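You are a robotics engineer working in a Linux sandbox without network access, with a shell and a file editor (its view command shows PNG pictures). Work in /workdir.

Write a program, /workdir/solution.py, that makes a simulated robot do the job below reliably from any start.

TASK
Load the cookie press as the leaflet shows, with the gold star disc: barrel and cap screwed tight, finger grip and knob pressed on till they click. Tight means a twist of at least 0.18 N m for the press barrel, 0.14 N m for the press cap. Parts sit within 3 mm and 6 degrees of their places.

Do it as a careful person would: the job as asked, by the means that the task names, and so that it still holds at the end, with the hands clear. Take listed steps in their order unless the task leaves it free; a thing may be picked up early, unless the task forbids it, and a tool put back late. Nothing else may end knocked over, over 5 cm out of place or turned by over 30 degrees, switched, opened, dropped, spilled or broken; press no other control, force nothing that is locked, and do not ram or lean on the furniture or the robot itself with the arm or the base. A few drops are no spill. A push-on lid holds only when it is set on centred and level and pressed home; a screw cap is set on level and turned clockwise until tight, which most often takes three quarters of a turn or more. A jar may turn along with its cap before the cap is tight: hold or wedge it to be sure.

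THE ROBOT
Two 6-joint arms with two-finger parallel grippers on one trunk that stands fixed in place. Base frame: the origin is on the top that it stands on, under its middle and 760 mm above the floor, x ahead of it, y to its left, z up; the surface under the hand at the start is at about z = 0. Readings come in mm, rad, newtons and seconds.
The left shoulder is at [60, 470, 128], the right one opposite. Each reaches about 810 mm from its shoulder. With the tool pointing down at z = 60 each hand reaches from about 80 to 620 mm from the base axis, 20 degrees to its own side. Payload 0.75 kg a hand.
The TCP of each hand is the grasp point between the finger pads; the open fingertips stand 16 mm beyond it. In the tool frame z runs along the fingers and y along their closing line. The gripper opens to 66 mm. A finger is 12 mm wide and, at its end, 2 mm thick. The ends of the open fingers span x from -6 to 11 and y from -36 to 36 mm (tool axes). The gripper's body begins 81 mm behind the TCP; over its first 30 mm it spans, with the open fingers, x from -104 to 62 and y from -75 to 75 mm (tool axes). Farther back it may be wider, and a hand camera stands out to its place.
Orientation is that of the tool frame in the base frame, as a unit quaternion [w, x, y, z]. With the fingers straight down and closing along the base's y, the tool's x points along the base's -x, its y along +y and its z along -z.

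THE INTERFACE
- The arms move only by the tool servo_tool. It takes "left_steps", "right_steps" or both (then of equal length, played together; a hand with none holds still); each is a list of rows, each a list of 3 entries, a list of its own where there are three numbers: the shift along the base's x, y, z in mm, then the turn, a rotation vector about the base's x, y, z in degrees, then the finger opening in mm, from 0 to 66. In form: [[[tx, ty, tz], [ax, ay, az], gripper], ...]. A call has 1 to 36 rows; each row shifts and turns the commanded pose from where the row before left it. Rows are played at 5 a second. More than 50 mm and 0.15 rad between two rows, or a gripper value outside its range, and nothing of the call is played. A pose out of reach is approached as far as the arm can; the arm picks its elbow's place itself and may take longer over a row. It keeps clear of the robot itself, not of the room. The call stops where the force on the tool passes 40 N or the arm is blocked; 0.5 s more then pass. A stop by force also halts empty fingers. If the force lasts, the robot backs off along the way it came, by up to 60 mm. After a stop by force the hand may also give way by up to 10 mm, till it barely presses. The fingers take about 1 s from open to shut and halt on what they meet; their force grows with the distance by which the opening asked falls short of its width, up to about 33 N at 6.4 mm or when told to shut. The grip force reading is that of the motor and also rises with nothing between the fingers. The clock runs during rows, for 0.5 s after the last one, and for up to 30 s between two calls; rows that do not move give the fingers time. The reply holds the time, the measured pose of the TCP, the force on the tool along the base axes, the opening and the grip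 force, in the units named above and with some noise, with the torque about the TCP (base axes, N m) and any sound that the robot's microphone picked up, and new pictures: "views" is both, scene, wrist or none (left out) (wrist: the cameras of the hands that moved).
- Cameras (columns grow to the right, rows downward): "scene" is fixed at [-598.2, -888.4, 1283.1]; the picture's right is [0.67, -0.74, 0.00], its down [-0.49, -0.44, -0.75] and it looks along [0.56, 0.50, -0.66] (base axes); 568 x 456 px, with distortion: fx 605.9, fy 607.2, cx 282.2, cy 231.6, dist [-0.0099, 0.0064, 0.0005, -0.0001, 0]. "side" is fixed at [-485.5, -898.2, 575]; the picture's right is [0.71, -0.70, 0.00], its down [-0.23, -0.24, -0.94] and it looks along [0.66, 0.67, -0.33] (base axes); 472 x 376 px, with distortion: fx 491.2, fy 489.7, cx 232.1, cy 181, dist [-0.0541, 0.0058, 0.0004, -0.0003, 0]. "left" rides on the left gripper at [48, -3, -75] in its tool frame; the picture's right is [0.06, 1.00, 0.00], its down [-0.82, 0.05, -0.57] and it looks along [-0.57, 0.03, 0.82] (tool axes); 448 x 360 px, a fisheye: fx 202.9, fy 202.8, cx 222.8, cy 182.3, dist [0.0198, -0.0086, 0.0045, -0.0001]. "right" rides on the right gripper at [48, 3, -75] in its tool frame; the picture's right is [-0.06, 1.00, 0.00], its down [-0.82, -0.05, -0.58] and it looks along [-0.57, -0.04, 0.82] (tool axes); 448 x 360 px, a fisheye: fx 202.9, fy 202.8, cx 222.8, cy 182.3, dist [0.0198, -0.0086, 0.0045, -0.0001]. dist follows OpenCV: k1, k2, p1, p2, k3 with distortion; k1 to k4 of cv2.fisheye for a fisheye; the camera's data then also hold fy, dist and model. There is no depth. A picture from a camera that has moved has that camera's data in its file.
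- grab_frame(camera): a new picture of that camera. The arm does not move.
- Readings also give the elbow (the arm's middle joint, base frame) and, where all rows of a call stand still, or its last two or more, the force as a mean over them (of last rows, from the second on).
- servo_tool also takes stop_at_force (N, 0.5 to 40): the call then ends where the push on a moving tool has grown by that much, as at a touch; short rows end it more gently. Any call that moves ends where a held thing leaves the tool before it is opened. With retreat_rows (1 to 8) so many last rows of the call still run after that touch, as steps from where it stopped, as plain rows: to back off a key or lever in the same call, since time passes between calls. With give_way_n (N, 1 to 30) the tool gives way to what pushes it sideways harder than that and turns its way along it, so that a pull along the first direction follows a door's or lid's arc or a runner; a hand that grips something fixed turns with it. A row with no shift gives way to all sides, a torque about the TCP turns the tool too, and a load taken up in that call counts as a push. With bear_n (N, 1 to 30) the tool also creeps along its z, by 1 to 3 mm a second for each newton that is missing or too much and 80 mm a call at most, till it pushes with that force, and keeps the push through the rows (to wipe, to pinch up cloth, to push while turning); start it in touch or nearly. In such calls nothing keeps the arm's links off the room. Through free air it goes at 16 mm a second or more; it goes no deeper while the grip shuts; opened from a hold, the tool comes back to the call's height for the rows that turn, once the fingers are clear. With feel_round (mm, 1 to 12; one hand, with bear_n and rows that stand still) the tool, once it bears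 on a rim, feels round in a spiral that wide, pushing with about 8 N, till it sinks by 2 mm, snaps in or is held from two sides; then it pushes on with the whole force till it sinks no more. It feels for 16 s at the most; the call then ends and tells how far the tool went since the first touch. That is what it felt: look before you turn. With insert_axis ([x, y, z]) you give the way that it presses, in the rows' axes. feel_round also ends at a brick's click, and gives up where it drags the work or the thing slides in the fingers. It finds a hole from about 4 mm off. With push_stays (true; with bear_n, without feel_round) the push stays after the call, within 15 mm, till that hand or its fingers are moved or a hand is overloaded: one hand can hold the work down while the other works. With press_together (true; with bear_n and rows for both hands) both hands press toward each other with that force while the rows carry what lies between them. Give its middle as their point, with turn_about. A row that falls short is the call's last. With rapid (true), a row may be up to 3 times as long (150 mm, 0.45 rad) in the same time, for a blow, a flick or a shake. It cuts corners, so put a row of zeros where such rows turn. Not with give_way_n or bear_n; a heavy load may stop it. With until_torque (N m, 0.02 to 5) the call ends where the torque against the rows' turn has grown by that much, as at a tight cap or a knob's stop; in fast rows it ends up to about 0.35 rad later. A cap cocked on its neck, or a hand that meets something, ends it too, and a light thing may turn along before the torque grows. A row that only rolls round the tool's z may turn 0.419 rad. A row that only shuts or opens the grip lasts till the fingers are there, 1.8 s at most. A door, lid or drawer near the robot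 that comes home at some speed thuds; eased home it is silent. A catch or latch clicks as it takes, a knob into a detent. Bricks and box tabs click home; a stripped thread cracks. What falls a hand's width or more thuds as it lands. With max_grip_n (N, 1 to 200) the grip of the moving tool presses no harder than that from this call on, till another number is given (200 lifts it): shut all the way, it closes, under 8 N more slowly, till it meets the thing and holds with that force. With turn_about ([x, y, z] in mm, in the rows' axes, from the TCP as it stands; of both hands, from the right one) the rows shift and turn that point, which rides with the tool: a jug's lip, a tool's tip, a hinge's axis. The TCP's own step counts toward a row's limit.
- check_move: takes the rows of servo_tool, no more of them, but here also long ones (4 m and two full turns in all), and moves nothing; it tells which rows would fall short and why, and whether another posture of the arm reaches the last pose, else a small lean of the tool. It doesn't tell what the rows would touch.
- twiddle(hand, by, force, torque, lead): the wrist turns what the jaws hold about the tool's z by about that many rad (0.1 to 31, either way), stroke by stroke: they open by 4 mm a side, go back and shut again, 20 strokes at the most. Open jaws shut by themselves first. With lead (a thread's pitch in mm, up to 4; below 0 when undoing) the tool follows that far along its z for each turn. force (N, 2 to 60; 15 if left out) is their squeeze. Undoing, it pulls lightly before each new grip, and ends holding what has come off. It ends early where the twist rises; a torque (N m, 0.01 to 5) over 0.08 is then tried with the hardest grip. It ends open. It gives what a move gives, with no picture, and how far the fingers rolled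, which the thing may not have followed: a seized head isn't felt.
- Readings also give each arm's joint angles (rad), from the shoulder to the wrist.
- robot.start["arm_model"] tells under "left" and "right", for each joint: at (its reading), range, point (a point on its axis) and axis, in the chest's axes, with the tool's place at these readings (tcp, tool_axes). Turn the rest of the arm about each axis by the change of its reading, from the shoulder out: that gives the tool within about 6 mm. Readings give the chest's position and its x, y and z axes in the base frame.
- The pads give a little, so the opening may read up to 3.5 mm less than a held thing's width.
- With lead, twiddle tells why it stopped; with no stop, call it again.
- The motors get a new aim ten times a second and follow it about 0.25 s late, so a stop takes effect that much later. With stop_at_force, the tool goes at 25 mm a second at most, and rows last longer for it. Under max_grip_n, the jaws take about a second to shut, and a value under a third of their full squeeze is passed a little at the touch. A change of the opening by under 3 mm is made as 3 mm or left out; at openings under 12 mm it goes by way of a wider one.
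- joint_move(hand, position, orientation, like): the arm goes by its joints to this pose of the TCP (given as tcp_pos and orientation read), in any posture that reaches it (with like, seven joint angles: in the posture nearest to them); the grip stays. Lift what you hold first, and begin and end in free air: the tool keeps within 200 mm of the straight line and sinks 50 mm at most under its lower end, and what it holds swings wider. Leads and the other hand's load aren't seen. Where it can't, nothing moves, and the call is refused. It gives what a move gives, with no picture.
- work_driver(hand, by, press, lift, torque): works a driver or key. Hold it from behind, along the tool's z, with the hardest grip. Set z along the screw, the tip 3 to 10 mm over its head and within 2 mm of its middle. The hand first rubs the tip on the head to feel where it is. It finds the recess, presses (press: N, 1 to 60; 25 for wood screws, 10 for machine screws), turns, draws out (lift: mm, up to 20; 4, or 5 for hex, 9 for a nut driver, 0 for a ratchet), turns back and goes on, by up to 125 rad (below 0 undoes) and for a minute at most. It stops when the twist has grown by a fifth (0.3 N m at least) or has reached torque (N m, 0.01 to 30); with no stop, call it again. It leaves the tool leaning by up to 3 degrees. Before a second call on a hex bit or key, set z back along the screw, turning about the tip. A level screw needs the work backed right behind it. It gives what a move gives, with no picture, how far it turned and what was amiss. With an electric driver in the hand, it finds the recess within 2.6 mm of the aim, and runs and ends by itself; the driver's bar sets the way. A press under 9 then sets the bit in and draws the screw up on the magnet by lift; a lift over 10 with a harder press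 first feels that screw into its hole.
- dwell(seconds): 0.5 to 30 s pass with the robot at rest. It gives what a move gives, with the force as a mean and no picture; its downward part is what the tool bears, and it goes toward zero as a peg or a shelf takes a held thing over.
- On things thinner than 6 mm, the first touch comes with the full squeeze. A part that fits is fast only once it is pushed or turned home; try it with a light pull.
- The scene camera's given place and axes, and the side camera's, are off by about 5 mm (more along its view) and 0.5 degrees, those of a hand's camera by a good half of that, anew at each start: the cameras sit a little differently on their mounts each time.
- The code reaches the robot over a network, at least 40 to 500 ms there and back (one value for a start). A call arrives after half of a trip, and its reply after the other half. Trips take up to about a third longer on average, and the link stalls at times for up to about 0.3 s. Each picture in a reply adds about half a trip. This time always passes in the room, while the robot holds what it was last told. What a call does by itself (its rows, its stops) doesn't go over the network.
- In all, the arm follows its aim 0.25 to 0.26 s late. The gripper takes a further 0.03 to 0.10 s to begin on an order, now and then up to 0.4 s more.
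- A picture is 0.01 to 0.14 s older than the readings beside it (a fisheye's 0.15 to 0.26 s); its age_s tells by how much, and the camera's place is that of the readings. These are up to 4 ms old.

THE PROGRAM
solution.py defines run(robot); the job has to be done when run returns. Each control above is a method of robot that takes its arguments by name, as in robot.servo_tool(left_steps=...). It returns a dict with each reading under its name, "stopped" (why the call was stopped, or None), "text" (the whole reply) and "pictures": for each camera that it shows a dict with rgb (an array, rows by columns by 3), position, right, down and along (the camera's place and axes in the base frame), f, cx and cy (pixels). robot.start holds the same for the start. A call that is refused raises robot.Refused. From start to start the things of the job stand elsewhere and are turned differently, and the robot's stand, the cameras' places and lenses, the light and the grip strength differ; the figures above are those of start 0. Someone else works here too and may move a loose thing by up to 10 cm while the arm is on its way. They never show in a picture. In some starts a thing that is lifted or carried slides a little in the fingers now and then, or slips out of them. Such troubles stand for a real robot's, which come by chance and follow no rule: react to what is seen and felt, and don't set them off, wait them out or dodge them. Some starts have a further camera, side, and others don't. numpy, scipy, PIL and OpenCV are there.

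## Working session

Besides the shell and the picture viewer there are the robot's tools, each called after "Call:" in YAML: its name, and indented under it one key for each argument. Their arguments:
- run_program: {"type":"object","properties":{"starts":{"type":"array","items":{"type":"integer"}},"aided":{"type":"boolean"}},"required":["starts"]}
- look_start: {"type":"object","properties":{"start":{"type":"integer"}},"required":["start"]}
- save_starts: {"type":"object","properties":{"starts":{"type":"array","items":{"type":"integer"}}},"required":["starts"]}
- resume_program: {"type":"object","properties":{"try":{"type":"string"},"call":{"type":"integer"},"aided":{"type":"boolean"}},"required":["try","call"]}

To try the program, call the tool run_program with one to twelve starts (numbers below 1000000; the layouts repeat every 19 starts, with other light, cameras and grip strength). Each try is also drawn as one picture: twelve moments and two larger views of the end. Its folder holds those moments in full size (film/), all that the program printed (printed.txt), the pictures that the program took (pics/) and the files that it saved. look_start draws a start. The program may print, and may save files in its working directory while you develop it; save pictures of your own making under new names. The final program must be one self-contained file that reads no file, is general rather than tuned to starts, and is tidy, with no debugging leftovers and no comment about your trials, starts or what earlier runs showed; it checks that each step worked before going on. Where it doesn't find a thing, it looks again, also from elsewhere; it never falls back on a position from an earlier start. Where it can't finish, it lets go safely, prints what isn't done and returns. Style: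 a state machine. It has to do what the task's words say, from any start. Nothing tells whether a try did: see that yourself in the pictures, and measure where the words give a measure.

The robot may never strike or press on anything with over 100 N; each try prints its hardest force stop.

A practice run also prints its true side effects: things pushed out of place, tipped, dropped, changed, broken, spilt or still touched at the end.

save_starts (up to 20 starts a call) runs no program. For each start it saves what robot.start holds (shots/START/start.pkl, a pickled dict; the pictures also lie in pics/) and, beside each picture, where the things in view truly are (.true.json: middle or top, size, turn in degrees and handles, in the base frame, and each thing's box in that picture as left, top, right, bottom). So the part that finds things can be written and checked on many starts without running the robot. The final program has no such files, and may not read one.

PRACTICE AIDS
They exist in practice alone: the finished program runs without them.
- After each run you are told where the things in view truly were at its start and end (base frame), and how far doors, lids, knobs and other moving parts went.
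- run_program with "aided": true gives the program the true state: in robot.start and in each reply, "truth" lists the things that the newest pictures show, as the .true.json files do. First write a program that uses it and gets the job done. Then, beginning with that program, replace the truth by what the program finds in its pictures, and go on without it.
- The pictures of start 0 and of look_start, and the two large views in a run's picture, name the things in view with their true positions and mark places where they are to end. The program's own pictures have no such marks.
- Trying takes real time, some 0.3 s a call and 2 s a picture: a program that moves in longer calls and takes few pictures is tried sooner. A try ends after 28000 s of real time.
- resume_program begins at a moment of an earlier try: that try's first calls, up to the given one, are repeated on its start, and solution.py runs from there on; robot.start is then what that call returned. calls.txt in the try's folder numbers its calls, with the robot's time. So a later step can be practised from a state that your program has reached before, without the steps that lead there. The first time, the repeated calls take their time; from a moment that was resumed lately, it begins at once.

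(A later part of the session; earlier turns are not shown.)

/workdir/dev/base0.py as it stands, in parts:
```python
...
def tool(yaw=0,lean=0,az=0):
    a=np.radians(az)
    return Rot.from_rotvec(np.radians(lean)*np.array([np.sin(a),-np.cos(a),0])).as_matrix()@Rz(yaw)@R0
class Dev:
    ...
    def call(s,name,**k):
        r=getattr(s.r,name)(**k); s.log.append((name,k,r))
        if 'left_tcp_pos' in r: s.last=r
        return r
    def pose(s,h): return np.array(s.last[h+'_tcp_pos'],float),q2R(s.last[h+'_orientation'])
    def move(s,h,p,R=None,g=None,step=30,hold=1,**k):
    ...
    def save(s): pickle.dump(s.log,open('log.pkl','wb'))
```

View /workdir/v/a.png

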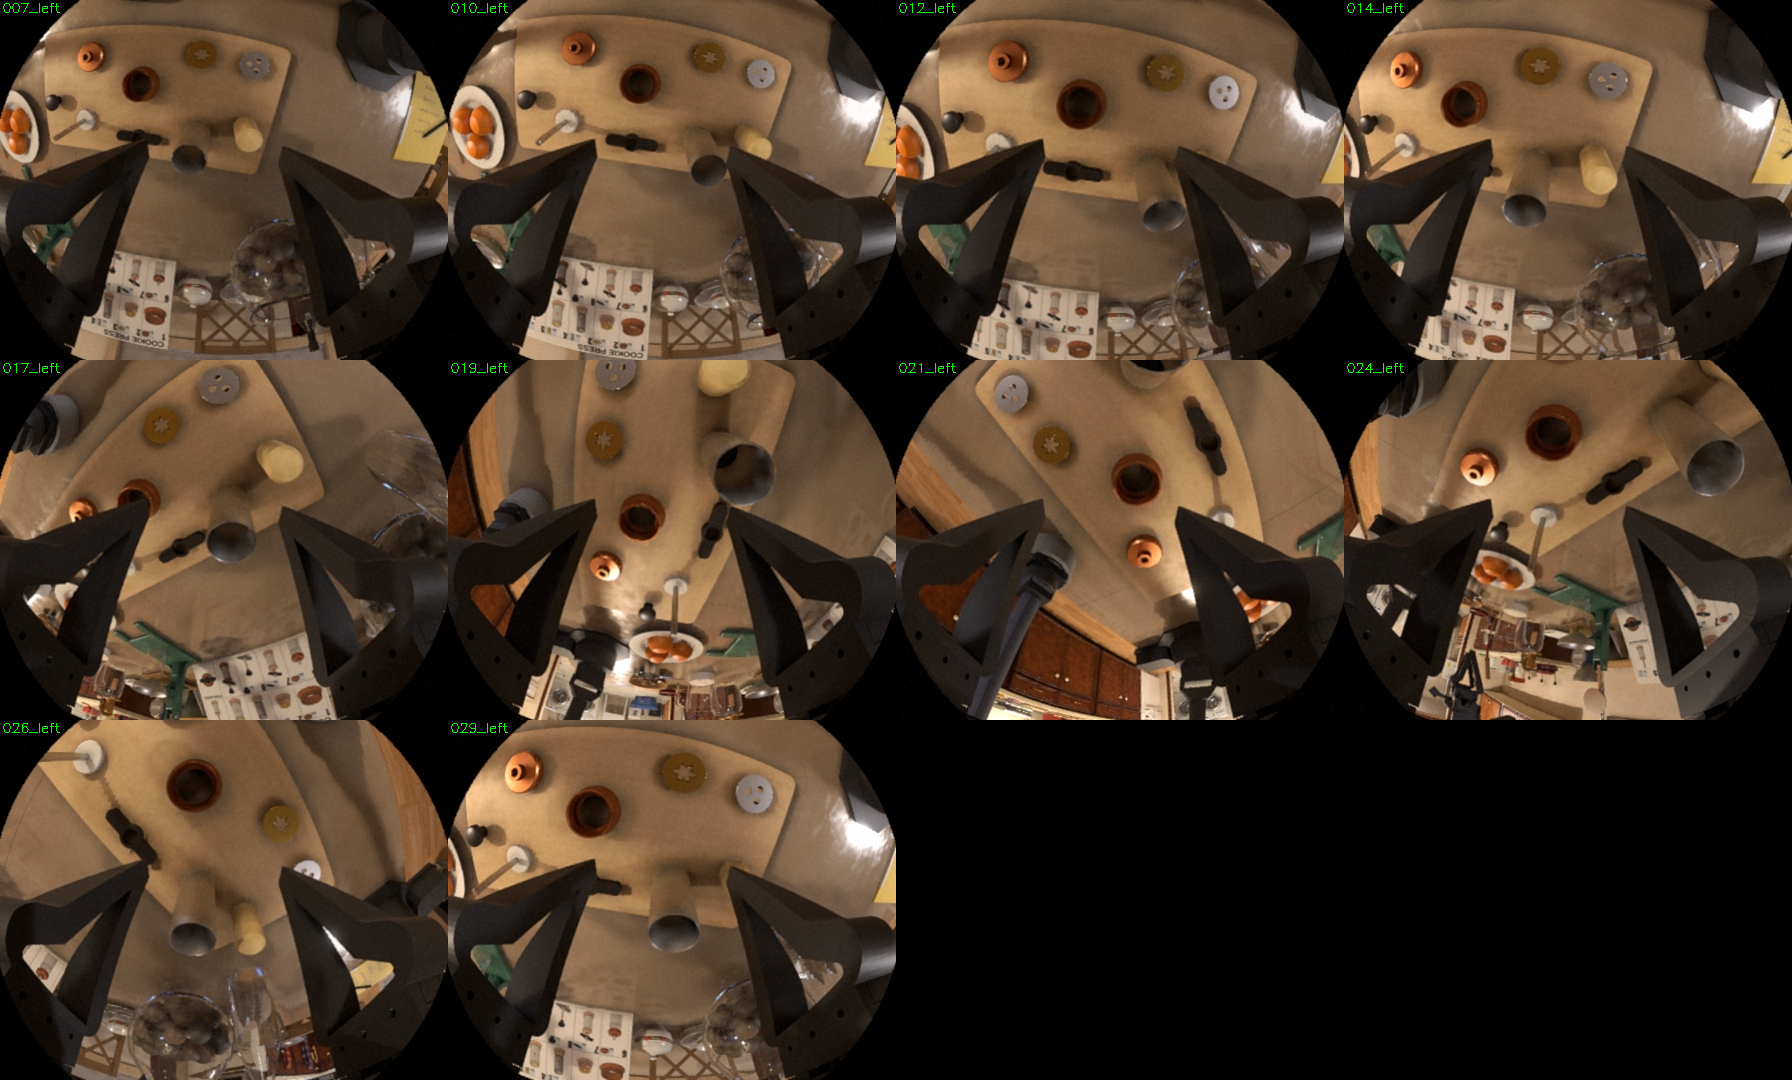

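View /workdir/v/b.png

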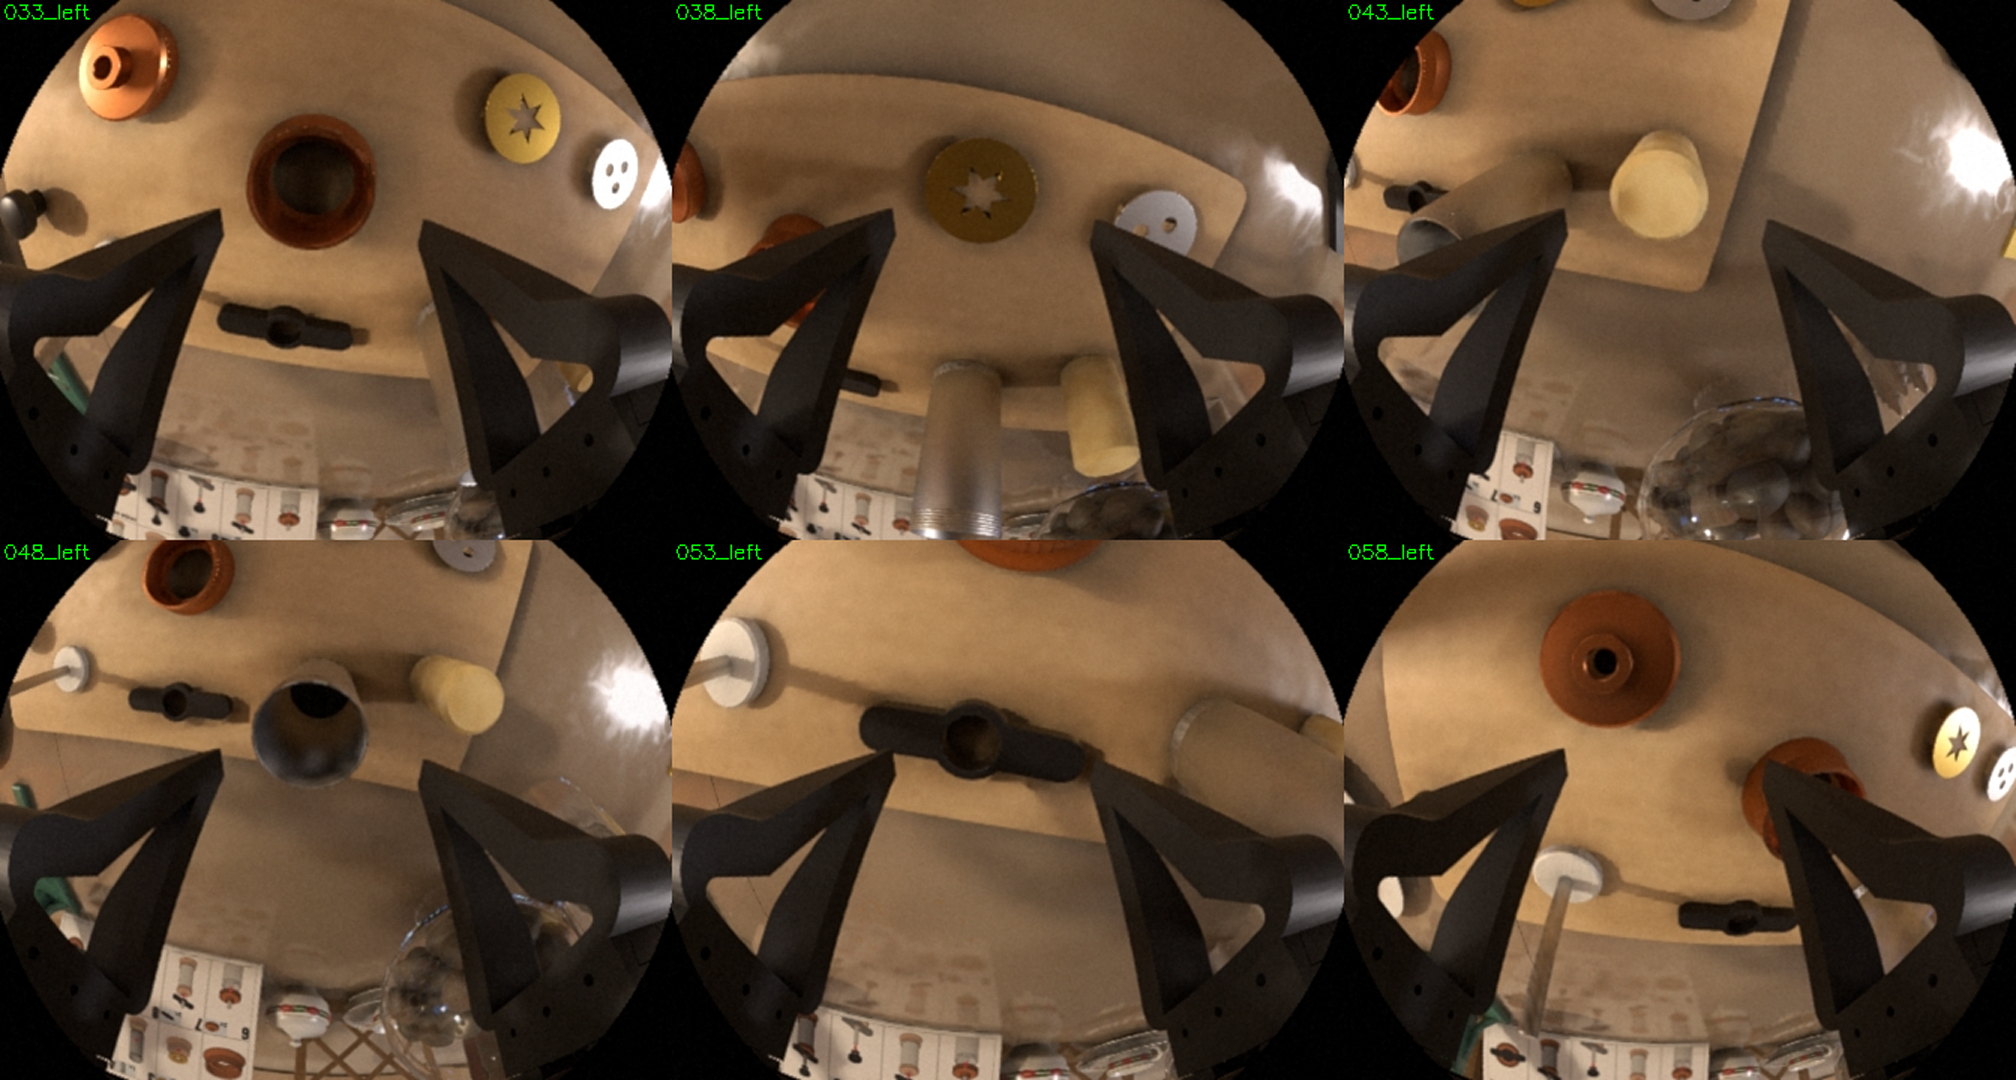

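```bash
cd /workdir; cat > dev/kin.py <<'E'
import numpy as np, pickle
from scipy.spatial.transform import Rotation as Rot
def q2R(q): return Rot.from_quat([q[1],q[2],q[3],q[0]]).as_matrix()
IDX=[0,1,3,4,5,6]
class Kin:
    def __init__(s,start,h):
        m=start['arm_model'][h]
        s.at=np.array(m['at'])[IDX]; s.pt=np.array(m['point'])[IDX]+[0,0,128]; s.ax=np.array(m['axis'])[IDX]
        s.ax/=np.linalg.norm(s.ax,axis=1)[:,None]
        s.tcp=np.array(m['tcp'])+[0,0,128]; u,_,v=np.linalg.svd(np.array(m['tool_axes']).T); s.R=u@v
    def fk(s,q,full=False):
        R=np.eye(3); t=np.zeros(3); P=[];A=[]
        for i in range(6):
            P.append(R@s.pt[i]+t); A.append(R@s.ax[i])
            Ri=Rot.from_rotvec(s.ax[i]*(q[i]-s.at[i])).as_matrix()
            t=t+R@(s.pt[i]-Ri@s.pt[i]); R=R@Ri
        if full: return R@s.tcp+t,R@s.R,np.array(P),np.array(A)
        return R@s.tcp+t,R@s.R
    def jac(s,q):
        p,R,P,A=s.fk(q,True)
        return np.vstack([np.cross(A,p-P).T,A.T])
    def ik(s,p,R,q):
        q=np.array(q,float)
        for _ in range(30):
            pp,RR=s.fk(q); e=np.r_[p-pp,Rot.from_matrix(R@RR.T).as_rotvec()]
            if np.abs(e).max()<1e-6: break
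            d=np.linalg.solve(s.jac(q),e); q+=d/max(1,np.abs(d).max()/0.3)
        return q
def joints(r,h): return np.array(r[h+'_joint angles'])[IDX]
E
python3 -c "
import sys; sys.path.insert(0,'dev')
from kin import *
np.set_printoptions(suppress=True,linewidth=200)
L=pickle.load(open('runs/002_start0/log.pkl','rb'))
K=Kin(L[0][2],'left')
p,R=np.array(L[0][2]['left_tcp_pos']),q2R(L[0][2]['left_orientation'])
print(K.fk(np.zeros(6),True))
for n,k,r in L[1:]:
    if n!='servo_tool' or 'left_steps' not in k: continue
    for t,a,g in k['left_steps']: p=p+t; R=Rot.from_rotvec(a,degrees=True).as_matrix()@R
    q=joints(r,'left'); pp,RR=K.fk(q)
    qc=K.ik(p,R,q)
    J=K.jac(q); J[:3]/=1000
    tau=J.T@np.r_[r['left_ft_force'],r['left_wrist_torque']]
    print(r['time'],(pp-r['left_tcp_pos']).round(1),q.round(2),((q-qc)*1000).round(0),tau.round(2))
" | head -75
```

```text
(array([119.39096193, 470.02012339, 927.86894057]), array([[ 0.99999931,  0.00076687, -0.00088771],
       [-0.00076689,  0.99999971, -0.00002445],
       [ 0.00088769,  0.00002513,  0.99999961]]), array([[ 60.        , 470.        ,  80.        ],
       [ 60.        , 470.        , 128.        ],
       [119.5089552 , 469.99831674, 428.04210412],
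       [119.5155709 , 469.9677566 , 628.03622659],
       [119.4785474 , 469.97494697, 728.13512058],
       [119.54721062, 469.95607627, 832.95465564]]), array([[ 0.        ,  0.        , -1.        ],
       [-0.00003305,  1.        ,  0.        ],
       [-0.00003305,  1.        , -0.        ],
       [ 0.00005921,  0.00003295, -1.        ],
       [-0.00002177,  1.        ,  0.00003485],
       [ 0.00004768, -0.00000378, -1.        ]]))
1.8 [-0.2  0.1  0.6] [ 0.22  0.14  0.85 -0.    2.15  0.22] [  1.   9. -16.  -2.  10.  -2.] [0.13 0.26 1.66 0.04 1.31 0.  ]
8.3 [ 0.4  0.3 -0.7] [ 0.95 -0.14  1.2  -0.01  2.09  0.94] [  7.  22. -23. -10.  12.   2.] [ 0.06 -0.1  -1.61  0.05 -0.93 -0.07]
10.3 [ 0.   0.1 -0.3] [ 1.11  0.02  1.29 -0.01  1.83  1.11] [  7.  -4.  -7. -10.   8.   1.] [-0.03 -0.67 -0.37  0.01  0.23 -0.03]
12.3 [ 0.  -0.  -0.7] [ 1.21  0.37  0.89 -0.01  1.89  1.21] [  4.   2.   7. -11.   3.  -0.] [-0.09  0.81  2.06  0.04  1.43  0.  ]
14.1 [0.3 0.2 0.1] [ 1.25  0.32  1.19 -0.01  1.66  1.25] [  6.  25. -14. -11.  15.   5.] [-0.12 -0.41 -2.18 -0.04 -1.49 -0.02]
16.1 [-0.1  0.3  0.1] [ 1.16 -0.01  1.62 -0.01  1.55  1.16] [  6.  21. -18. -11.  13.   6.] [ 0.12 -0.14 -2.15  0.12 -1.29  0.02]
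18.4 [0.2 0.1 0.4] [ 1.04  0.03  1.56 -0.    1.55  0.25] [  3. -10.  13.  -2.  -5.   4.] [ 0.04  0.71  2.   -0.06  0.97  0.01]
20.8 [ 0.  -0.1  0.1] [ 1.09  0.19  1.43  0.01  1.54 -0.48] [-7. -4. 11.  9.  2. -1.] [-0.29  0.47  2.1  -0.18  1.29  0.01]
23.2 [ 0.2 -0.2  0.2] [ 1.2   0.31  1.25  0.01  1.59 -1.15] [-8. -3. 10. 11.  5. -2.] [-0.04  0.54  1.89 -0.05  1.19 -0.  ]
26.3 [-0.1  0.3 -0.4] [1.2  0.09 1.61 0.01 1.1  0.14] [ -5.  12.   6.   7.  -4. -14.] [-0.31  0.2  -1.87 -0.1  -1.28 -0.  ]
30.3 [-0.2  0.2  0.3] [ 1.22  0.32  1.23 -0.02  1.61  1.99] [  8.   8.  -8. -18.  24.  -0.] [ 0.02  0.19  1.4  -0.    1.07 -0.01]
32.6 [ 0.5  0.  -0.2] [ 1.17  0.17  1.47 -0.01  1.52  1.17] [  6.  16.  -2. -13.   2.   7.] [-0.21 -0.11 -1.83 -0.08 -1.22  0.01]
33.8 [ 0.1 -0.2  0.1] [ 1.17  0.17  1.53 -0.01  1.46  1.17] [  8.  10.  -7. -13.   6.   9.] [-0.3  -0.35 -1.47 -0.15 -0.77 -0.04]
35.2 [-0.1 -0.1 -0.2] [ 1.25  0.42  1.15 -0.01  1.58  1.25] [  8.  -4.  16. -13.  -3.   5.] [-0.37  0.99  2.49 -0.1   1.52 -0.03]
36.8 [0.3 0.1 0. ] [ 1.25  0.46  1.37 -0.01  1.31  1.26] [  8.  -7.  -2. -13.   8.  12.] [ 0.06 -1.1  -0.91  0.03 -0.1  -0.03]
38.4 [-0.4 -0.2  0.3] [ 1.26  0.45  1.15 -0.01  1.58  1.26] [ 10.  22.  14. -13.  -3.  11.] [ 0.09  1.5   0.79  0.11 -0.22  0.02]
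40.0 [-0.3  0.3  0.1] [ 1.29  0.03  1.71 -0.01  1.42  1.29] [  6.  15. -10. -13.  12.   8.] [-0.17  0.07 -1.92 -0.12 -1.25 -0.  ]
41.8 [-0.3 -0.2  0.1] [ 1.3   0.12  1.95 -0.01  1.07  1.3 ] [ 11. -13.  -1. -15.  10.  19.] [-0.03 -0.96 -1.21  0.   -0.18 -0.01]
43.6 [-0.1  0.2  0.1] [ 1.3   0.02  1.73 -0.01  1.42  1.3 ] [ 11.  11.  13. -15.   3.  14.] [-0.15  1.2   0.83 -0.06 -0.24  0.04]
45.6 [ 0.1 -0.2  0.3] [ 0.86 -0.03  1.77 -0.01  1.41  0.86] [  4.  -2.   6. -13.   4.   7.] [ 0.08  0.48  1.46  0.01  0.81 -0.  ]
47.0 [ 0.  -0.5  0.2] [ 0.86  0.    1.88 -0.01  1.25  0.86] [  4.  -8.  -6. -13.   6.   7.] [ 0.18 -0.49 -0.79  0.06 -0.12  0.01]
48.3 [ 0.2 -0.   0.4] [ 0.86 -0.02  1.78 -0.01  1.4   0.86] [  4.   8.  18. -13.  -6.   5.] [ 0.11  0.93  0.79  0.06 -0.13 -0.04]
49.9 [ 0.4  0.5 -0.5] [ 0.96  0.23  1.44 -0.01  1.48  0.96] [  3. -10.  20. -13.  -5.   4.] [-0.08  0.54  2.15 -0.06  1.23 -0.01]
51.2 [0.4 0.7 0.3] [ 0.96  0.23  1.45 -0.01  1.46  0.96] [  3. -12.   0. -13.   6.   4.] [ 0.09 -0.87 -1.1   0.01 -0.29 -0.02]
52.4 [ 0.5  0.6 -0. ] [ 0.96  0.23  1.44 -0.01  1.48  0.96] [  3.  -9.  22. -13.  -5.   6.] [ 0.16  0.47  1.72  0.06  0.96 -0.02]
54.0 [0.8 0.4 0.1] [ 1.07  0.7   0.69 -0.01  1.76  1.06] [ -1.  -2.  16. -13.  -7.  -5.] [0.52 0.86 2.3  0.21 2.07 0.02]
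55.8 [ 0.2 -0.3  0.5] [ 1.07  0.7   1.07 -0.01  1.39  1.07] [  3.   6.  17. -13.  -8.   6.] [ 0.07 -0.67 -1.88  0.06 -1.29 -0.01]
57.5 [ 0.7  0.2 -0.4] [ 1.07  0.69  0.7  -0.01  1.76  1.07] [  3.  -9.  27. -13.  -9.   2.] [-0.02  1.19  2.61  0.01  2.19 -0.03]
59.4 [ 0.2 -0.2  0. ] [ 1.36  0.92  0.27 -0.01  1.96  1.35] [-52.  -0.   0. -15.  13. -62.] [-0.01  0.21  0.67  0.02  0.99 -0.05]
61.2 [-0.3 -0.   0.1] [ 1.36  0.8   0.83 -0.01  1.54  1.36] [-52. -31. 110. -15. -46. -53.] [-0.32 -0.63 -2.85 -0.13 -2.56 -0.02]
62.7 [-0.  -0.1  0.7] [ 1.36  0.9   0.31 -0.01  1.95  1.35] [-52.  -2.  -0. -15.  12. -57.] [-0.21  0.64  1.06 -0.04  1.22 -0.04]
63.7 [ 0.5 -0.  -0.5] [ 1.35  0.9   0.33 -0.01  1.94  1.35] [-54.  13.   0. -15.  11. -58.] [ 0.05 -0.22 -0.89  0.04 -1.26  0.03]
64.7 [-0.2 -0.1  0.5] [ 1.35  0.9   0.33 -0.01  1.94  1.35] [-51.  16.   0. -15.  12. -57.] [0.71 1.11 0.9  0.28 0.52 0.01]
65.7 [0.1 0.1 0.4] [ 1.35  0.88  0.37 -0.01  1.93  1.34] [-52.  21.   0. -15.  12. -57.] [-0.47 -0.26 -1.41 -0.1  -2.   -0.01]
66.7 [0.  0.1 0.2] [ 1.34  0.88  0.37 -0.01  1.93  1.34] [-53.  25.   0. -15.  13. -56.] [ 0.38  1.25  0.37  0.17 -0.46 -0.03]
67.7 [-0.5 -0.3  0.2] [ 1.34  0.87  0.38 -0.01  1.93  1.33] [-52.  22.   0. -15.  10. -58.] [ 0.48 -0.48 -1.68  0.18 -2.23  0.01]
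68.7 [-0.6 -0.3  0.3] [ 1.34  0.87  0.38 -0.01  1.93  1.33] [-56.  18.   0. -15.  14. -62.] [-0.23  0.53  0.13 -0.09 -0.22 -0.05]
69.7 [ 0.7 -0.   0.1] [ 1.34  0.87  0.38 -0.01  1.93  1.34] [-57.  14.   0. -15.  13. -62.] [-0.35  0.56  0.06 -0.1  -0.38 -0.  ]
70.7 [0.4 0.3 0.4] [ 1.35  0.87  0.33 -0.01  1.95  1.34] [-57.  -5.   0. -15.  15. -63.] [-0.1  -0.01  0.52  0.    0.88 -0.01]
71.7 [0.1 0.1 0.6] [ 1.35  0.88  0.32 -0.01  1.95  1.35] [-55.  -4.   0. -15.  14. -61.] [-0.85  0.65  1.09 -0.23  1.26 -0.02]
72.7 [-0.5  0.3  0.3] [ 1.36  0.89  0.32 -0.01  1.94  1.35] [-54.  -3.  -0. -15.  14. -62.] [-0.21  0.63  1.19 -0.02  1.44 -0.02]
```

```bash
cd /workdir; cat > dev/e2.py <<'E'
def run(robot):
    np.set_printoptions(suppress=True,linewidth=200)
    d=Dev(robot); K=Kin(robot.start,'left')
    def rep(tag,qc):
        q=K.ik(*d.pose('left'),joints(d.last,'left'))
        print(tag,d.last['time'],((qc-q0)*1000).round(0),((q-qc)*1000).round(0),d.last['left_ft_force'],d.last['left_wrist_torque'])
    def goq(qc,n=1,hold=0):
        p,R=K.fk(qc); p0,R1=d.cmd['left']
        rv=Rot.from_matrix(R@R1.T).as_rotvec(degrees=True)
        d.call('servo_tool',left_steps=[[((p-p0)/n).tolist(),(rv/n).tolist(),66]]*n+[[[0,0,0],[0,0,0],66]]*hold)
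        d.cmd['left']=[p,R]
    try:
        p=d.cmd['left'][0].copy(); p[2]=380
        d.move('left',p,tool())
        d.move('right',[250,-300,224],tool())
        d.move('left',[220,250,380],tool())
        d.move('left',[220,80,200],tool())
        q0=K.ik(*d.cmd['left'],joints(d.last,'left')); qc=q0.copy()
        rep('go',qc)
        for i in range(3):
            d.call('dwell',seconds=1.0); rep('dwell',qc)
        for sgn,n in[(1,8),(-1,14),(1,10)]:
            for i in range(n):
                qc=qc+sgn*0.006; goq(qc); rep('step',qc)
            for i in range(2):
                d.call('dwell',seconds=2.0); rep('dwell',qc)
            goq(qc,1,8); rep('still',qc)
        for dq,n in [(-0.1,1),(0.1,1),(-0.1,4),(0.1,4),(-0.1,12),(0.1,12)]:
            qc=qc+dq*np.array([.5,.4,.4,1,.4,1]); goq(qc,n); rep('big%d'%n,qc)
            d.call('dwell',seconds=1.0); rep('dwell',qc)
    finally:
        d.save()
E
cat dev/base0.py dev/kin.py dev/e2.py > solution.py
```

```text
(no output)
```

Call:
run_program:
  starts: [0]

```text
start 0: the program crashed; ended at 64 s after 49 calls; force stops 0; side effects: none; picture: runs/003_start0/film.png
truly, at the start (base frame, mm): cookie press foot middle [212.0, 17.0, 26.0], turned -97.0 degrees; star disc middle [161.0, 125.0, 21.0], turned -97.0 degrees; dough log middle [288.0, 209.0, 51.0], turned -97.0 degrees; press plunger middle [276.0, -117.0, 66.0], turned -97.0 degrees; press barrel middle [307.0, 121.0, 70.0], turned -97.0 degrees; press cap middle [149.0, -85.0, 26.0], turned -97.0 degrees; finger grip middle [317.0, 4.0, 18.0], turned -97.0 degrees; plunger knob middle [226.0, -191.0, 28.0], turned -97.0 degrees; wire bail middle [402.0, 380.0, 299.0], turned to 0.0 degrees (shut 0.0, open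 115.0); bottle stopper middle [402.0, 380.0, 305.0], turned 15.0 degrees; glass water bottle middle [402.0, 380.0, 153.0], turned 15.0 degrees; beach stone middle [584.0, 394.0, 149.0], turned -57.0 degrees; baking board middle [232.0, 15.0, 10.0], turned -97.0 degrees; glass globe vase middle [568.0, 325.0, 122.0], turned -5.0 degrees; beach stone middle [620.0, 366.0, 152.0], turned -174.0 degrees; pine cone middle [498.0, 519.0, 40.0], turned -5.0 degrees
truly, at the end (base frame, mm): cookie press foot middle [212.0, 17.0, 26.0], turned -97.0 degrees; star disc middle [161.0, 125.0, 21.0], turned -97.0 degrees; dough log middle [288.0, 209.0, 51.0], turned -97.0 degrees; press plunger middle [276.0, -117.0, 66.0], turned -97.0 degrees; press barrel middle [307.0, 121.0, 70.0], turned -97.0 degrees; press cap middle [149.0, -85.0, 26.0], turned -97.0 degrees; finger grip middle [317.0, 4.0, 18.0], turned -97.0 degrees; plunger knob middle [226.0, -191.0, 28.0], turned -97.0 degrees; baking board middle [232.0, 15.0, 10.0], turned -97.0 degrees; orange half middle [260.0, -350.0, 28.0], turned -5.0 degrees; clover disc middle [172.0, 214.0, 21.0], turned -97.0 degrees; orange half middle [317.0, -390.0, 28.0], turned -5.0 degrees; fruit plate middle [276.0, -386.0, 11.0], turned -5.0 degrees; orange half middle [253.0, -419.0, 28.0], turned -5.0 degrees; cup of rice middle [271.0, -557.0, 26.0], turned -5.0 degrees; juice glass middle [541.0, -371.0, 54.0], turned -95.0 degrees
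truly, parts that move: wire bail turns from 0 (shut) to 115 (open) degrees: 0 at the start, 0 to 0 on the way, 0 at the end
36. -36. -36. -36.] [  7.  21.   9. -16.   7.   6.] [0.6, -0.7, -3.2] [0.06, 0.09, -0.01]
step 48.3 [-30. -30. -30. -30. -30. -30.] [  4.  15.   1. -15.   2.   5.] [1.5, -1.5, -0.6] [0.0, -0.02, -0.03]
step 49.1 [-24. -24. -24. -24. -24. -24.] [  5.  11.  -8. -17.   4.   3.] [2.6, -2.8, 1.4] [-0.09, -0.08, 0.0]
step 49.9 [-18. -18. -18. -18. -18. -18.] [  4.   4.  -8. -15.   3.   3.] [1.4, -1.9, 1.5] [-0.13, -0.09, 0.0]
step 50.9 [-12. -12. -12. -12. -12. -12.] [  8.  -3.  -8. -19.   2.   7.] [0.2, -1.1, 1.2] [-0.09, -0.07, -0.01]
step 51.7 [-6. -6. -6. -6. -6. -6.] [  3.   0. -13. -17.   9.  -0.] [0.0, -0.2, 0.5] [-0.13, -0.08, 0.0]
step 52.5 [ 0.  0.  0. -0.  0.  0.] [  4.  -6.  -3. -14.   2.   1.] [0.8, -2.2, 3.4] [0.04, -0.04, -0.01]
step 53.3 [6. 6. 6. 6. 6. 6.] [  3.  -4.  -8. -17.   0.  -0.] [1.0, -0.5, 1.8] [-0.14, -0.07, 0.02]
step 54.1 [12. 12. 12. 12. 12. 12.] [  5.  -2. -12. -19.   7.   1.] [0.6, -0.9, 1.1] [-0.09, -0.06, 0.0]
step 55.0 [18. 18. 18. 18. 18. 18.] [  1.  -2. -12. -12.   5.  -3.] [1.2, -0.8, 2.8] [-0.06, -0.06, -0.01]
step 55.8 [24. 24. 24. 24. 24. 24.] [  3.  -4.  -8. -15.   1.  -3.] [0.9, -1.6, 1.6] [-0.1, -0.08, 0.0]
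dwell 58.4 [24. 24. 24. 24. 24. 24.] [  3.  -5.  -7. -15.   1.  -3.] [1.0, -1.1, 1.8] [-0.09, -0.12, -0.03]
dwell 61.0 [24. 24. 24. 24. 24. 24.] [  3.  -5.  -7. -15.   1.  -3.] [-0.4, -0.6, 2.5] [-0.09, -0.1, 0.01]
still 63.4 [24. 24. 24. 24. 24. 24.] [  3.  -5.  -7. -15.   1.  -3.] [0.3, -1.0, 1.5] [-0.12, -0.08, 0.0]
Traceback (most recent call last):
  File "solution.py", line 89, in run
    qc=qc+dq*np.array([.5,.4,.4,1,.4,1]); goq(qc,n); rep('big%d'%n,qc)
                                          ~~~^^^^^^
  File "solution.py", line 70, in goq
    d.call('servo_tool',left_steps=[[((p-p0)/n).tolist(),(rv/n).tolist(),66]]*n+[[[0,0,0],[0,0,0],66]]*hold)
    ~~~~~~^^^^^^^^^^^^^^^^^^^^^^^^^^^^^^^^^^^^^^^^^^^^^^^^^^^^^^^^^^^^^^^^^^^^^^^^^^^^^^^^^^^^^^^^^^^^^^^^^^
  File "solution.py", line 15, in call
    r=getattr(s.r,name)(**k); s.log.append((name,k,r))
Refused: row 1 steps farther than a row can; nothing moved
```

```bash
cd /workdir; cat $(ls -d runs/* | tail -1)/printed.txt
```

```text
left cmd [403.1 391.8 380. ] err [0.8 0.  0.6] [0.1 0.2 0. ] F [-7.0, 1.3, -6.0] t 1.8 None
right cmd [ 250. -300.  224.] err [-1.7  1.3  6.4] [ 0.5 -0.1  0.1] F [2.2, 2.5, 1.4] t 4.6 None
left cmd [220. 250. 380.] err [ 3.6 -2.6 -0.8] [ 0.6 -0.1  0. ] F [2.9, -4.6, 4.5] t 7.0 None
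left cmd [220.  80. 200.] err [-1.3  4.3 -0.6] [ 1.  -0.2  0. ] F [-2.1, 5.2, -1.7] t 9.6 None
go 9.6 [0. 0. 0. 0. 0. 0.] [  4.  -5.   9. -10.  11.   4.] [-2.1, 5.2, -1.7] [0.08, 0.07, -0.05]
dwell 11.2 [0. 0. 0. 0. 0. 0.] [  4.  -5.   9. -10.  11.   4.] [-1.6, 5.6, -1.4] [0.1, 0.11, -0.01]
dwell 12.8 [0. 0. 0. 0. 0. 0.] [  4.  -5.   9. -10.  11.   4.] [-2.0, 5.5, -1.3] [0.12, 0.09, -0.03]
dwell 14.4 [0. 0. 0. 0. 0. 0.] [  4.  -5.   9. -10.  11.   4.] [-1.7, 5.7, -2.3] [0.09, 0.09, 0.02]
step 15.3 [6. 6. 6. 6. 6. 6.] [  5.  -9.   4. -14.   2.   6.] [-1.3, 2.6, 1.0] [0.03, 0.03, 0.0]
step 16.1 [12. 12. 12. 12. 12. 12.] [  9.  -4.  -0. -18.   5.   7.] [-1.5, 3.5, -1.3] [-0.14, -0.03, 0.0]
step 16.9 [18. 18. 18. 18. 18. 18.] [  3.  -2.  -9. -14.   4.   1.] [-0.1, 0.0, 1.5] [-0.15, -0.07, -0.02]
step 17.7 [24. 24. 24. 24. 24. 24.] [  2.  -4.  -6. -14.   2.  -2.] [0.4, -0.3, 2.6] [-0.09, -0.08, -0.02]
step 18.5 [30. 30. 30. 30. 30. 30.] [  1.  -5.  -6. -14.   3.  -3.] [1.2, -1.2, 2.5] [-0.08, -0.04, 0.0]
step 19.3 [36. 36. 36. 36. 36. 36.] [  4.  -3.  -8. -16.   4.  -1.] [0.5, -0.3, 0.4] [-0.1, -0.05, 0.0]
step 20.1 [42. 42. 42. 42. 42. 42.] [  7.  -5.  -6. -18.   2.   2.] [0.5, -0.3, 1.4] [-0.07, -0.05, -0.05]
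step 20.9 [48. 48. 48. 48. 48. 48.] [  5.  -5.  -5. -16.  -0.   5.] [0.2, -1.2, 1.5] [-0.09, -0.08, -0.03]
dwell 23.5 [48. 48. 48. 48. 48. 48.] [  5.  -4.  -6. -17.   2.   6.] [0.7, -0.6, 2.3] [-0.11, -0.11, -0.01]
dwell 26.1 [48. 48. 48. 48. 48. 48.] [  5.  -4.  -6. -17.   2.   6.] [1.3, -1.6, 2.2] [-0.07, -0.08, -0.02]
still 28.5 [48. 48. 48. 48. 48. 48.] [  5.  -4.  -6. -17.   2.   6.] [0.6, -0.8, 2.0] [-0.08, -0.07, -0.01]
step 29.3 [42. 42. 42. 42. 42. 42.] [  7.   2.   2. -10.   7.   5.] [-0.2, 0.9, 0.3] [0.07, 0.0, 0.04]
step 30.1 [36. 36. 36. 36. 36. 36.] [  9.   8.   7. -10.   7.   9.] [-1.2, 1.0, -1.9] [0.1, 0.02, 0.03]
step 31.1 [30. 30. 30. 30. 30. 30.] [ 10.  14.   6. -12.   9.   9.] [-0.4, -0.2, -1.6] [0.1, 0.03, 0.0]
step 31.9 [24. 24. 24. 24. 24. 24.] [ 8. 20.  9. -9.  9.  9.] [0.7, -0.7, -2.3] [0.13, 0.11, -0.01]
step 32.7 [18. 18. 18. 18. 18. 18.] [ 7. 21.  9. -7. 10.  9.] [0.8, -0.4, -3.1] [0.11, 0.08, 0.03]
step 33.5 [12. 12. 12. 12. 12. 12.] [ 6. 23.  7. -6. 12.  7.] [-0.7, -0.1, -2.3] [0.11, 0.08, 0.02]
step 34.3 [6. 6. 6. 6. 6. 6.] [  7.  24.   3. -12.  13.  10.] [-0.9, -0.1, -2.5] [0.13, 0.05, -0.01]
step 35.1 [ 0.  0.  0. -0.  0.  0.] [ 5. 25.  5. -8. 12. 10.] [-0.5, -0.8, -1.2] [0.1, 0.05, 0.01]
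step 35.9 [-6. -6. -6. -6. -6. -6.] [ 4. 22.  7. -8.  8.  9.] [0.2, -1.7, -2.3] [0.08, 0.11, 0.04]
step 36.7 [-12. -12. -12. -12. -12. -12.] [  7.  22.   7. -10.   8.   4.] [0.5, -0.5, -2.2] [0.04, 0.05, 0.01]
step 37.5 [-18. -18. -18. -18. -18. -18.] [  7.  23.   6. -13.  10.   2.] [0.8, -1.3, -2.1] [0.12, 0.07, -0.01]
step 38.3 [-24. -24. -24. -24. -24. -24.] [ 7. 21.  8. -8.  7.  4.] [0.0, -0.7, -2.3] [0.09, 0.08, 0.0]
step 39.1 [-30. -30. -30. -30. -30. -30.] [  8.  21.  10. -12.  10.   7.] [0.5, -1.2, -2.2] [0.07, 0.05, 0.02]
step 39.9 [-36. -36. -36. -36. -36. -36.] [  7.  21.   8. -12.   9.   6.] [-0.2, -1.5, -1.8] [0.1, 0.08, -0.01]
dwell 42.5 [-36. -36. -36. -36. -36. -36.] [  7.  21.   9. -16.   7.   6.] [0.4, -0.8, -1.5] [0.1, 0.07, 0.03]
dwell 45.1 [-36. -36. -36. -36. -36. -36.] [  7.  21.   9. -16.   7.   6.] [-0.3, -0.8, -2.0] [0.09, 0.08, 0.0]
still 47.5 [-36. -36. -36. -36. -36. -36.] [  7.  21.   9. -16.   7.   6.] [0.6, -0.7, -3.2] [0.06, 0.09, -0.01]
step 48.3 [-30. -30. -30. -30. -30. -30.] [  4.  15.   1. -15.   2.   5.] [1.5, -1.5, -0.6] [0.0, -0.02, -0.03]
step 49.1 [-24. -24. -24. -24. -24. -24.] [  5.  11.  -8. -17.   4.   3.] [2.6, -2.8, 1.4] [-0.09, -0.08, 0.0]
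step 49.9 [-18. -18. -18. -18. -18. -18.] [  4.   4.  -8. -15.   3.   3.] [1.4, -1.9, 1.5] [-0.13, -0.09, 0.0]
step 50.9 [-12. -12. -12. -12. -12. -12.] [  8.  -3.  -8. -19.   2.   7.] [0.2, -1.1, 1.2] [-0.09, -0.07, -0.01]
step 51.7 [-6. -6. -6. -6. -6. -6.] [  3.   0. -13. -17.   9.  -0.] [0.0, -0.2, 0.5] [-0.13, -0.08, 0.0]
step 52.5 [ 0.  0.  0. -0.  0.  0.] [  4.  -6.  -3. -14.   2.   1.] [0.8, -2.2, 3.4] [0.04, -0.04, -0.01]
step 53.3 [6. 6. 6. 6. 6. 6.] [  3.  -4.  -8. -17.   0.  -0.] [1.0, -0.5, 1.8] [-0.14, -0.07, 0.02]
step 54.1 [12. 12. 12. 12. 12. 12.] [  5.  -2. -12. -19.   7.   1.] [0.6, -0.9, 1.1] [-0.09, -0.06, 0.0]
step 55.0 [18. 18. 18. 18. 18. 18.] [  1.  -2. -12. -12.   5.  -3.] [1.2, -0.8, 2.8] [-0.06, -0.06, -0.01]
step 55.8 [24. 24. 24. 24. 24. 24.] [  3.  -4.  -8. -15.   1.  -3.] [0.9, -1.6, 1.6] [-0.1, -0.08, 0.0]
dwell 58.4 [24. 24. 24. 24. 24. 24.] [  3.  -5.  -7. -15.   1.  -3.] [1.0, -1.1, 1.8] [-0.09, -0.12, -0.03]
dwell 61.0 [24. 24. 24. 24. 24. 24.] [  3.  -5.  -7. -15.   1.  -3.] [-0.4, -0.6, 2.5] [-0.09, -0.1, 0.01]
still 63.4 [24. 24. 24. 24. 24. 24.] [  3.  -5.  -7. -15.   1.  -3.] [0.3, -1.0, 1.5] [-0.12, -0.08, 0.0]
Traceback (most recent call last):
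  File "solution.py", line 89, in run
    qc=qc+dq*np.array([.5,.4,.4,1,.4,1]); goq(qc,n); rep('big%d'%n,qc)
                                          ~~~^^^^^^
  File "solution.py", line 70, in goq
    d.call('servo_tool',left_steps=[[((p-p0)/n).tolist(),(rv/n).tolist(),66]]*n+[[[0,0,0],[0,0,0],66]]*hold)
    ~~~~~~^^^^^^^^^^^^^^^^^^^^^^^^^^^^^^^^^^^^^^^^^^^^^^^^^^^^^^^^^^^^^^^^^^^^^^^^^^^^^^^^^^^^^^^^^^^^^^^^^^
  File "solution.py", line 15, in call
    r=getattr(s.r,name)(**k); s.log.append((name,k,r))
Refused: row 1 steps farther than a row can; nothing moved
```

```bash
cd /workdir; cat > dev/e3.py <<'E'
def run(robot):
    np.set_printoptions(suppress=True,linewidth=200)
    d=Dev(robot)
    try:
        T={t['name']:np.array(t['centre']) for t in robot.start['truth']}
        f=T['cookie press foot']
        p=d.cmd['left'][0].copy(); p[2]=380
        d.move('left',p,tool())
        d.move('right',[300,-300,224],tool())
        d.move('left',[220,250,380],tool())
        def shot(h,p,R,g=None):
            d.move(h,p,R,g,step=20,hold=3); d.call('grab_frame',camera=h)
        shot('left',[220,130,260],tool())
        shot('left',[220,100,200],tool(),40)
        shot('left',[220,100,200],tool(),20)
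        shot('left',[220,100,200],tool(),0)
        shot('left',[220,100,200],tool(),66)
        def around(h,n,z,views):
            c=T[n]
            d.move(h,[d.cmd[h][0][0],d.cmd[h][0][1],200]); d.move(h,[c[0],c[1],200],tool(views[0][0],views[0][1],views[0][2]))
            for yaw,lean,az,dx,dy,dz in views: shot(h,[c[0]+dx,c[1]+dy,z+dz],tool(yaw,lean,az))
        around('left','cookie press foot',62,[(0,0,0,0,0,0),(0,0,0,30,0,0),(0,25,0,0,0,5),(-70,0,0,0,0,0),(-70,30,-70,0,0,0)])
        around('left','star disc',50,[(0,0,0,0,0,0),(-70,35,-70,-15,40,0)])
        around('left','press barrel',155,[(0,0,0,0,0,0),(0,0,0,40,0,0),(-70,0,0,0,0,0)])
        around('left','dough log',130,[(0,0,0,0,0,0),(-70,0,0,0,0,0)])
        around('left','finger grip',55,[(0,0,0,0,0,0),(0,0,0,30,0,0)])
        d.move('left',[317,4,200]); d.move('left',[200,250,250],tool())
        shot('right',[250,-100,250],tool())
        shot('right',[250,-60,200],tool(60))
        around('right','press cap',65,[(0,0,0,0,0,0),(70,0,0,0,0,0),(70,35,70,0,-10,0)])
        around('right','plunger knob',70,[(0,0,0,0,0,0),(70,30,70,0,0,0),(70,45,70,-15,-45,0)])
        around('right','press plunger',145,[(0,0,0,0,0,0),(70,30,70,0,0,0),(0,35,0,-60,0,-30)])
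        d.move('right',[250,-200,220],tool())
    finally:
        d.save()
E
cat dev/base0.py dev/kin.py dev/e3.py > solution.py
```

```text
(no output)
```

Call:
run_program:
  starts: [0]
  aided: true

```text
start 0: the program ran to its end; ended at 124 s after 82 calls; force stops 0; side effects: none; picture: runs/004_start0/film.png
truly, at the start (base frame, mm): cookie press foot middle [212.0, 17.0, 26.0], turned -97.0 degrees; star disc middle [161.0, 125.0, 21.0], turned -97.0 degrees; dough log middle [288.0, 209.0, 51.0], turned -97.0 degrees; press plunger middle [276.0, -117.0, 66.0], turned -97.0 degrees; press barrel middle [307.0, 121.0, 70.0], turned -97.0 degrees; press cap middle [149.0, -85.0, 26.0], turned -97.0 degrees; finger grip middle [317.0, 4.0, 18.0], turned -97.0 degrees; plunger knob middle [226.0, -191.0, 28.0], turned -97.0 degrees; wire bail middle [402.0, 380.0, 299.0], turned to 0.0 degrees (shut 0.0, open 115.0); bottle stopper middle [402.0, 380.0, 305.0], turned 15.0 degrees; glass water bottle middle [402.0, 380.0, 153.0], turned 15.0 degrees; beach stone middle [584.0, 394.0, 149.0], turned -57.0 degrees; baking board middle [232.0, 15.0, 10.0], turned -97.0 degrees; glass globe vase middle [568.0, 325.0, 122.0], turned -5.0 degrees; beach stone middle [620.0, 366.0, 152.0], turned -174.0 degrees; pine cone middle [498.0, 519.0, 40.0], turned -5.0 degrees
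truly, at the end (base frame, mm): cookie press foot middle [202.0, 33.0, 26.0], turned -110.0 degrees; star disc middle [161.0, 125.0, 21.0], turned -97.0 degrees; dough log middle [288.0, 209.0, 51.0], turned -97.0 degrees; press plunger middle [276.0, -117.0, 66.0], turned -97.0 degrees; press barrel middle [307.0, 121.0, 70.0], turned -97.0 degrees; press cap middle [149.0, -85.0, 26.0], turned -97.0 degrees; finger grip middle [317.0, 4.0, 18.0], turned -97.0 degrees; plunger knob middle [226.0, -191.0, 28.0], turned -97.0 degrees; clover disc middle [172.0, 214.0, 21.0], turned -97.0 degrees; orange half middle [260.0, -350.0, 28.0], turned -5.0 degrees; bottle stopper middle [402.0, 380.0, 305.0], turned 15.0 degrees; orange half middle [317.0, -390.0, 28.0], turned -5.0 degrees; glass water bottle middle [402.0, 380.0, 153.0], turned 15.0 degrees; fruit plate middle [276.0, -386.0, 11.0], turned -5.0 degrees; orange half middle [253.0, -419.0, 28.0], turned -5.0 degrees; baking board middle [232.0, 15.0, 10.0], turned -97.0 degrees
truly, parts that move: wire bail turns from 0 (shut) to 115 (open) degrees: 0 at the start, 0 to 0 on the way, 0 at the end
  0.5  2.5] [-0.1 -0.6 -0.3] F [-0.1, -0.7, 3.0] t 61.4 None
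left cmd [288. 209. 130.] err [-0.7  1.1  1. ] [-0.5  0.3 -0. ] F [2.0, -0.6, 1.3] t 64.6 None
left cmd [288. 209. 200.] err [-1.7  1.7 -8.8] [ 0.5  1.2 -0.2] F [-0.1, -0.3, -4.1] t 66.1 None
left cmd [317.   4. 200.] err [ 1.4  1.3 -2.5] [ 0.9 -0.2 -0.2] F [-6.1, 10.0, -4.9] t 68.8 None
left cmd [317.   4.  55.] err [1.  1.6 1.5] [ 0.2 -0.5 -0.2] F [0.8, -1.0, 2.3] t 71.6 None
left cmd [347.   4.  55.] err [-1.   3.1 -3.4] [ 0.8 -0.2  0.1] F [-5.3, 8.6, -1.6] t 73.3 None
left cmd [317.   4. 200.] err [ 0.4  1.9 -3.9] [ 0.9 -0.2 -0.2] F [-5.4, 10.7, -4.4] t 75.3 None
left cmd [200. 250. 250.] err [ 1.6 -1.2  1.7] [ 0.5 -0.3 -0.1] F [2.1, -3.4, 1.9] t 78.1 None
right cmd [ 250. -100.  250.] err [-0.4 -3.1  3.6] [0.6 0.  0.1] F [-2.5, -5.8, -3.7] t 81.6 None
right cmd [250. -60. 200.] err [-0.7 -4.8  4.6] [-0.1  1.1 -0.4] F [-2.6, -5.4, -1.2] t 84.6 None
right cmd [250. -60. 200.] err [-0.7 -4.8  4.6] [-0.1  1.1 -0.4] F [-2.5, -4.5, -1.6] t 85.7 None
right cmd [149. -85. 200.] err [ 0.3 -0.8  0. ] [-0.6  0.   0.1] F [1.5, 6.8, 1.0] t 88.1 None
right cmd [149. -85.  65.] err [-0.5 -3.3  9.8] [ 0.7 -0.6  0. ] F [0.2, 0.1, 1.6] t 90.7 None
right cmd [149. -85.  65.] err [-0.9 -4.3  6.2] [0.2 0.9 0. ] F [-1.5, -4.1, 0.3] t 93.9 None
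right cmd [149. -95.  65.] err [ 0.6 -3.3  2.2] [-0.7  0.9  0.4] F [1.2, 5.5, -1.9] t 96.3 None
right cmd [149. -95. 200.] err [-0.6 -4.5 -2.7] [-0.9  1.1  0.7] F [-0.1, 0.9, -3.1] t 98.2 None
right cmd [ 226. -191.  200.] err [-2.2 -2.9  6.1] [ 0.6 -0.2  0.6] F [-2.4, -3.7, -2.2] t 101.0 None
right cmd [ 226. -191.   70.] err [-1.7 -1.8  8.8] [ 0.9 -0.5  0.2] F [-0.5, 1.0, 1.7] t 103.6 None
right cmd [ 226. -191.   70.] err [-1.5 -2.2  5.8] [-0.1  1.   0.6] F [2.2, 3.8, -0.5] t 107.0 None
right cmd [ 211. -236.   70.] err [-1.1 -1.7  8.2] [0.1 1.1 1. ] F [2.1, 2.4, 0.3] t 109.0 None
right cmd [ 211. -236.  200.] err [-0.8 -2.8  1.5] [-0.2  1.5  0.8] F [0.5, 0.7, -3.7] t 111.0 None
right cmd [ 276. -117.  200.] err [-0.6 -2.2  5.1] [ 0.5 -0.1  0.7] F [-2.1, -4.6, -2.6] t 114.0 None
right cmd [ 276. -117.  145.] err [-0.6 -2.6 10.4] [ 0.7 -0.3  0.3] F [1.5, 0.1, 1.6] t 115.8 None
right cmd [ 276. -117.  145.] err [-1.  -1.8  0.7] [-0.4  1.8  0.5] F [2.2, 3.8, -0.1] t 119.2 None
right cmd [ 216. -117.  115.] err [-0.6 -5.8  6.5] [ 0.2 -0.2  0.8] F [-0.3, -3.4, -0.8] t 122.4 None
right cmd [ 250. -200.  220.] err [-1.6 -2.2  2.6] [0.2 0.3 0.2] F [-0.9, 0.7, -2.9] t 124.4 None
```

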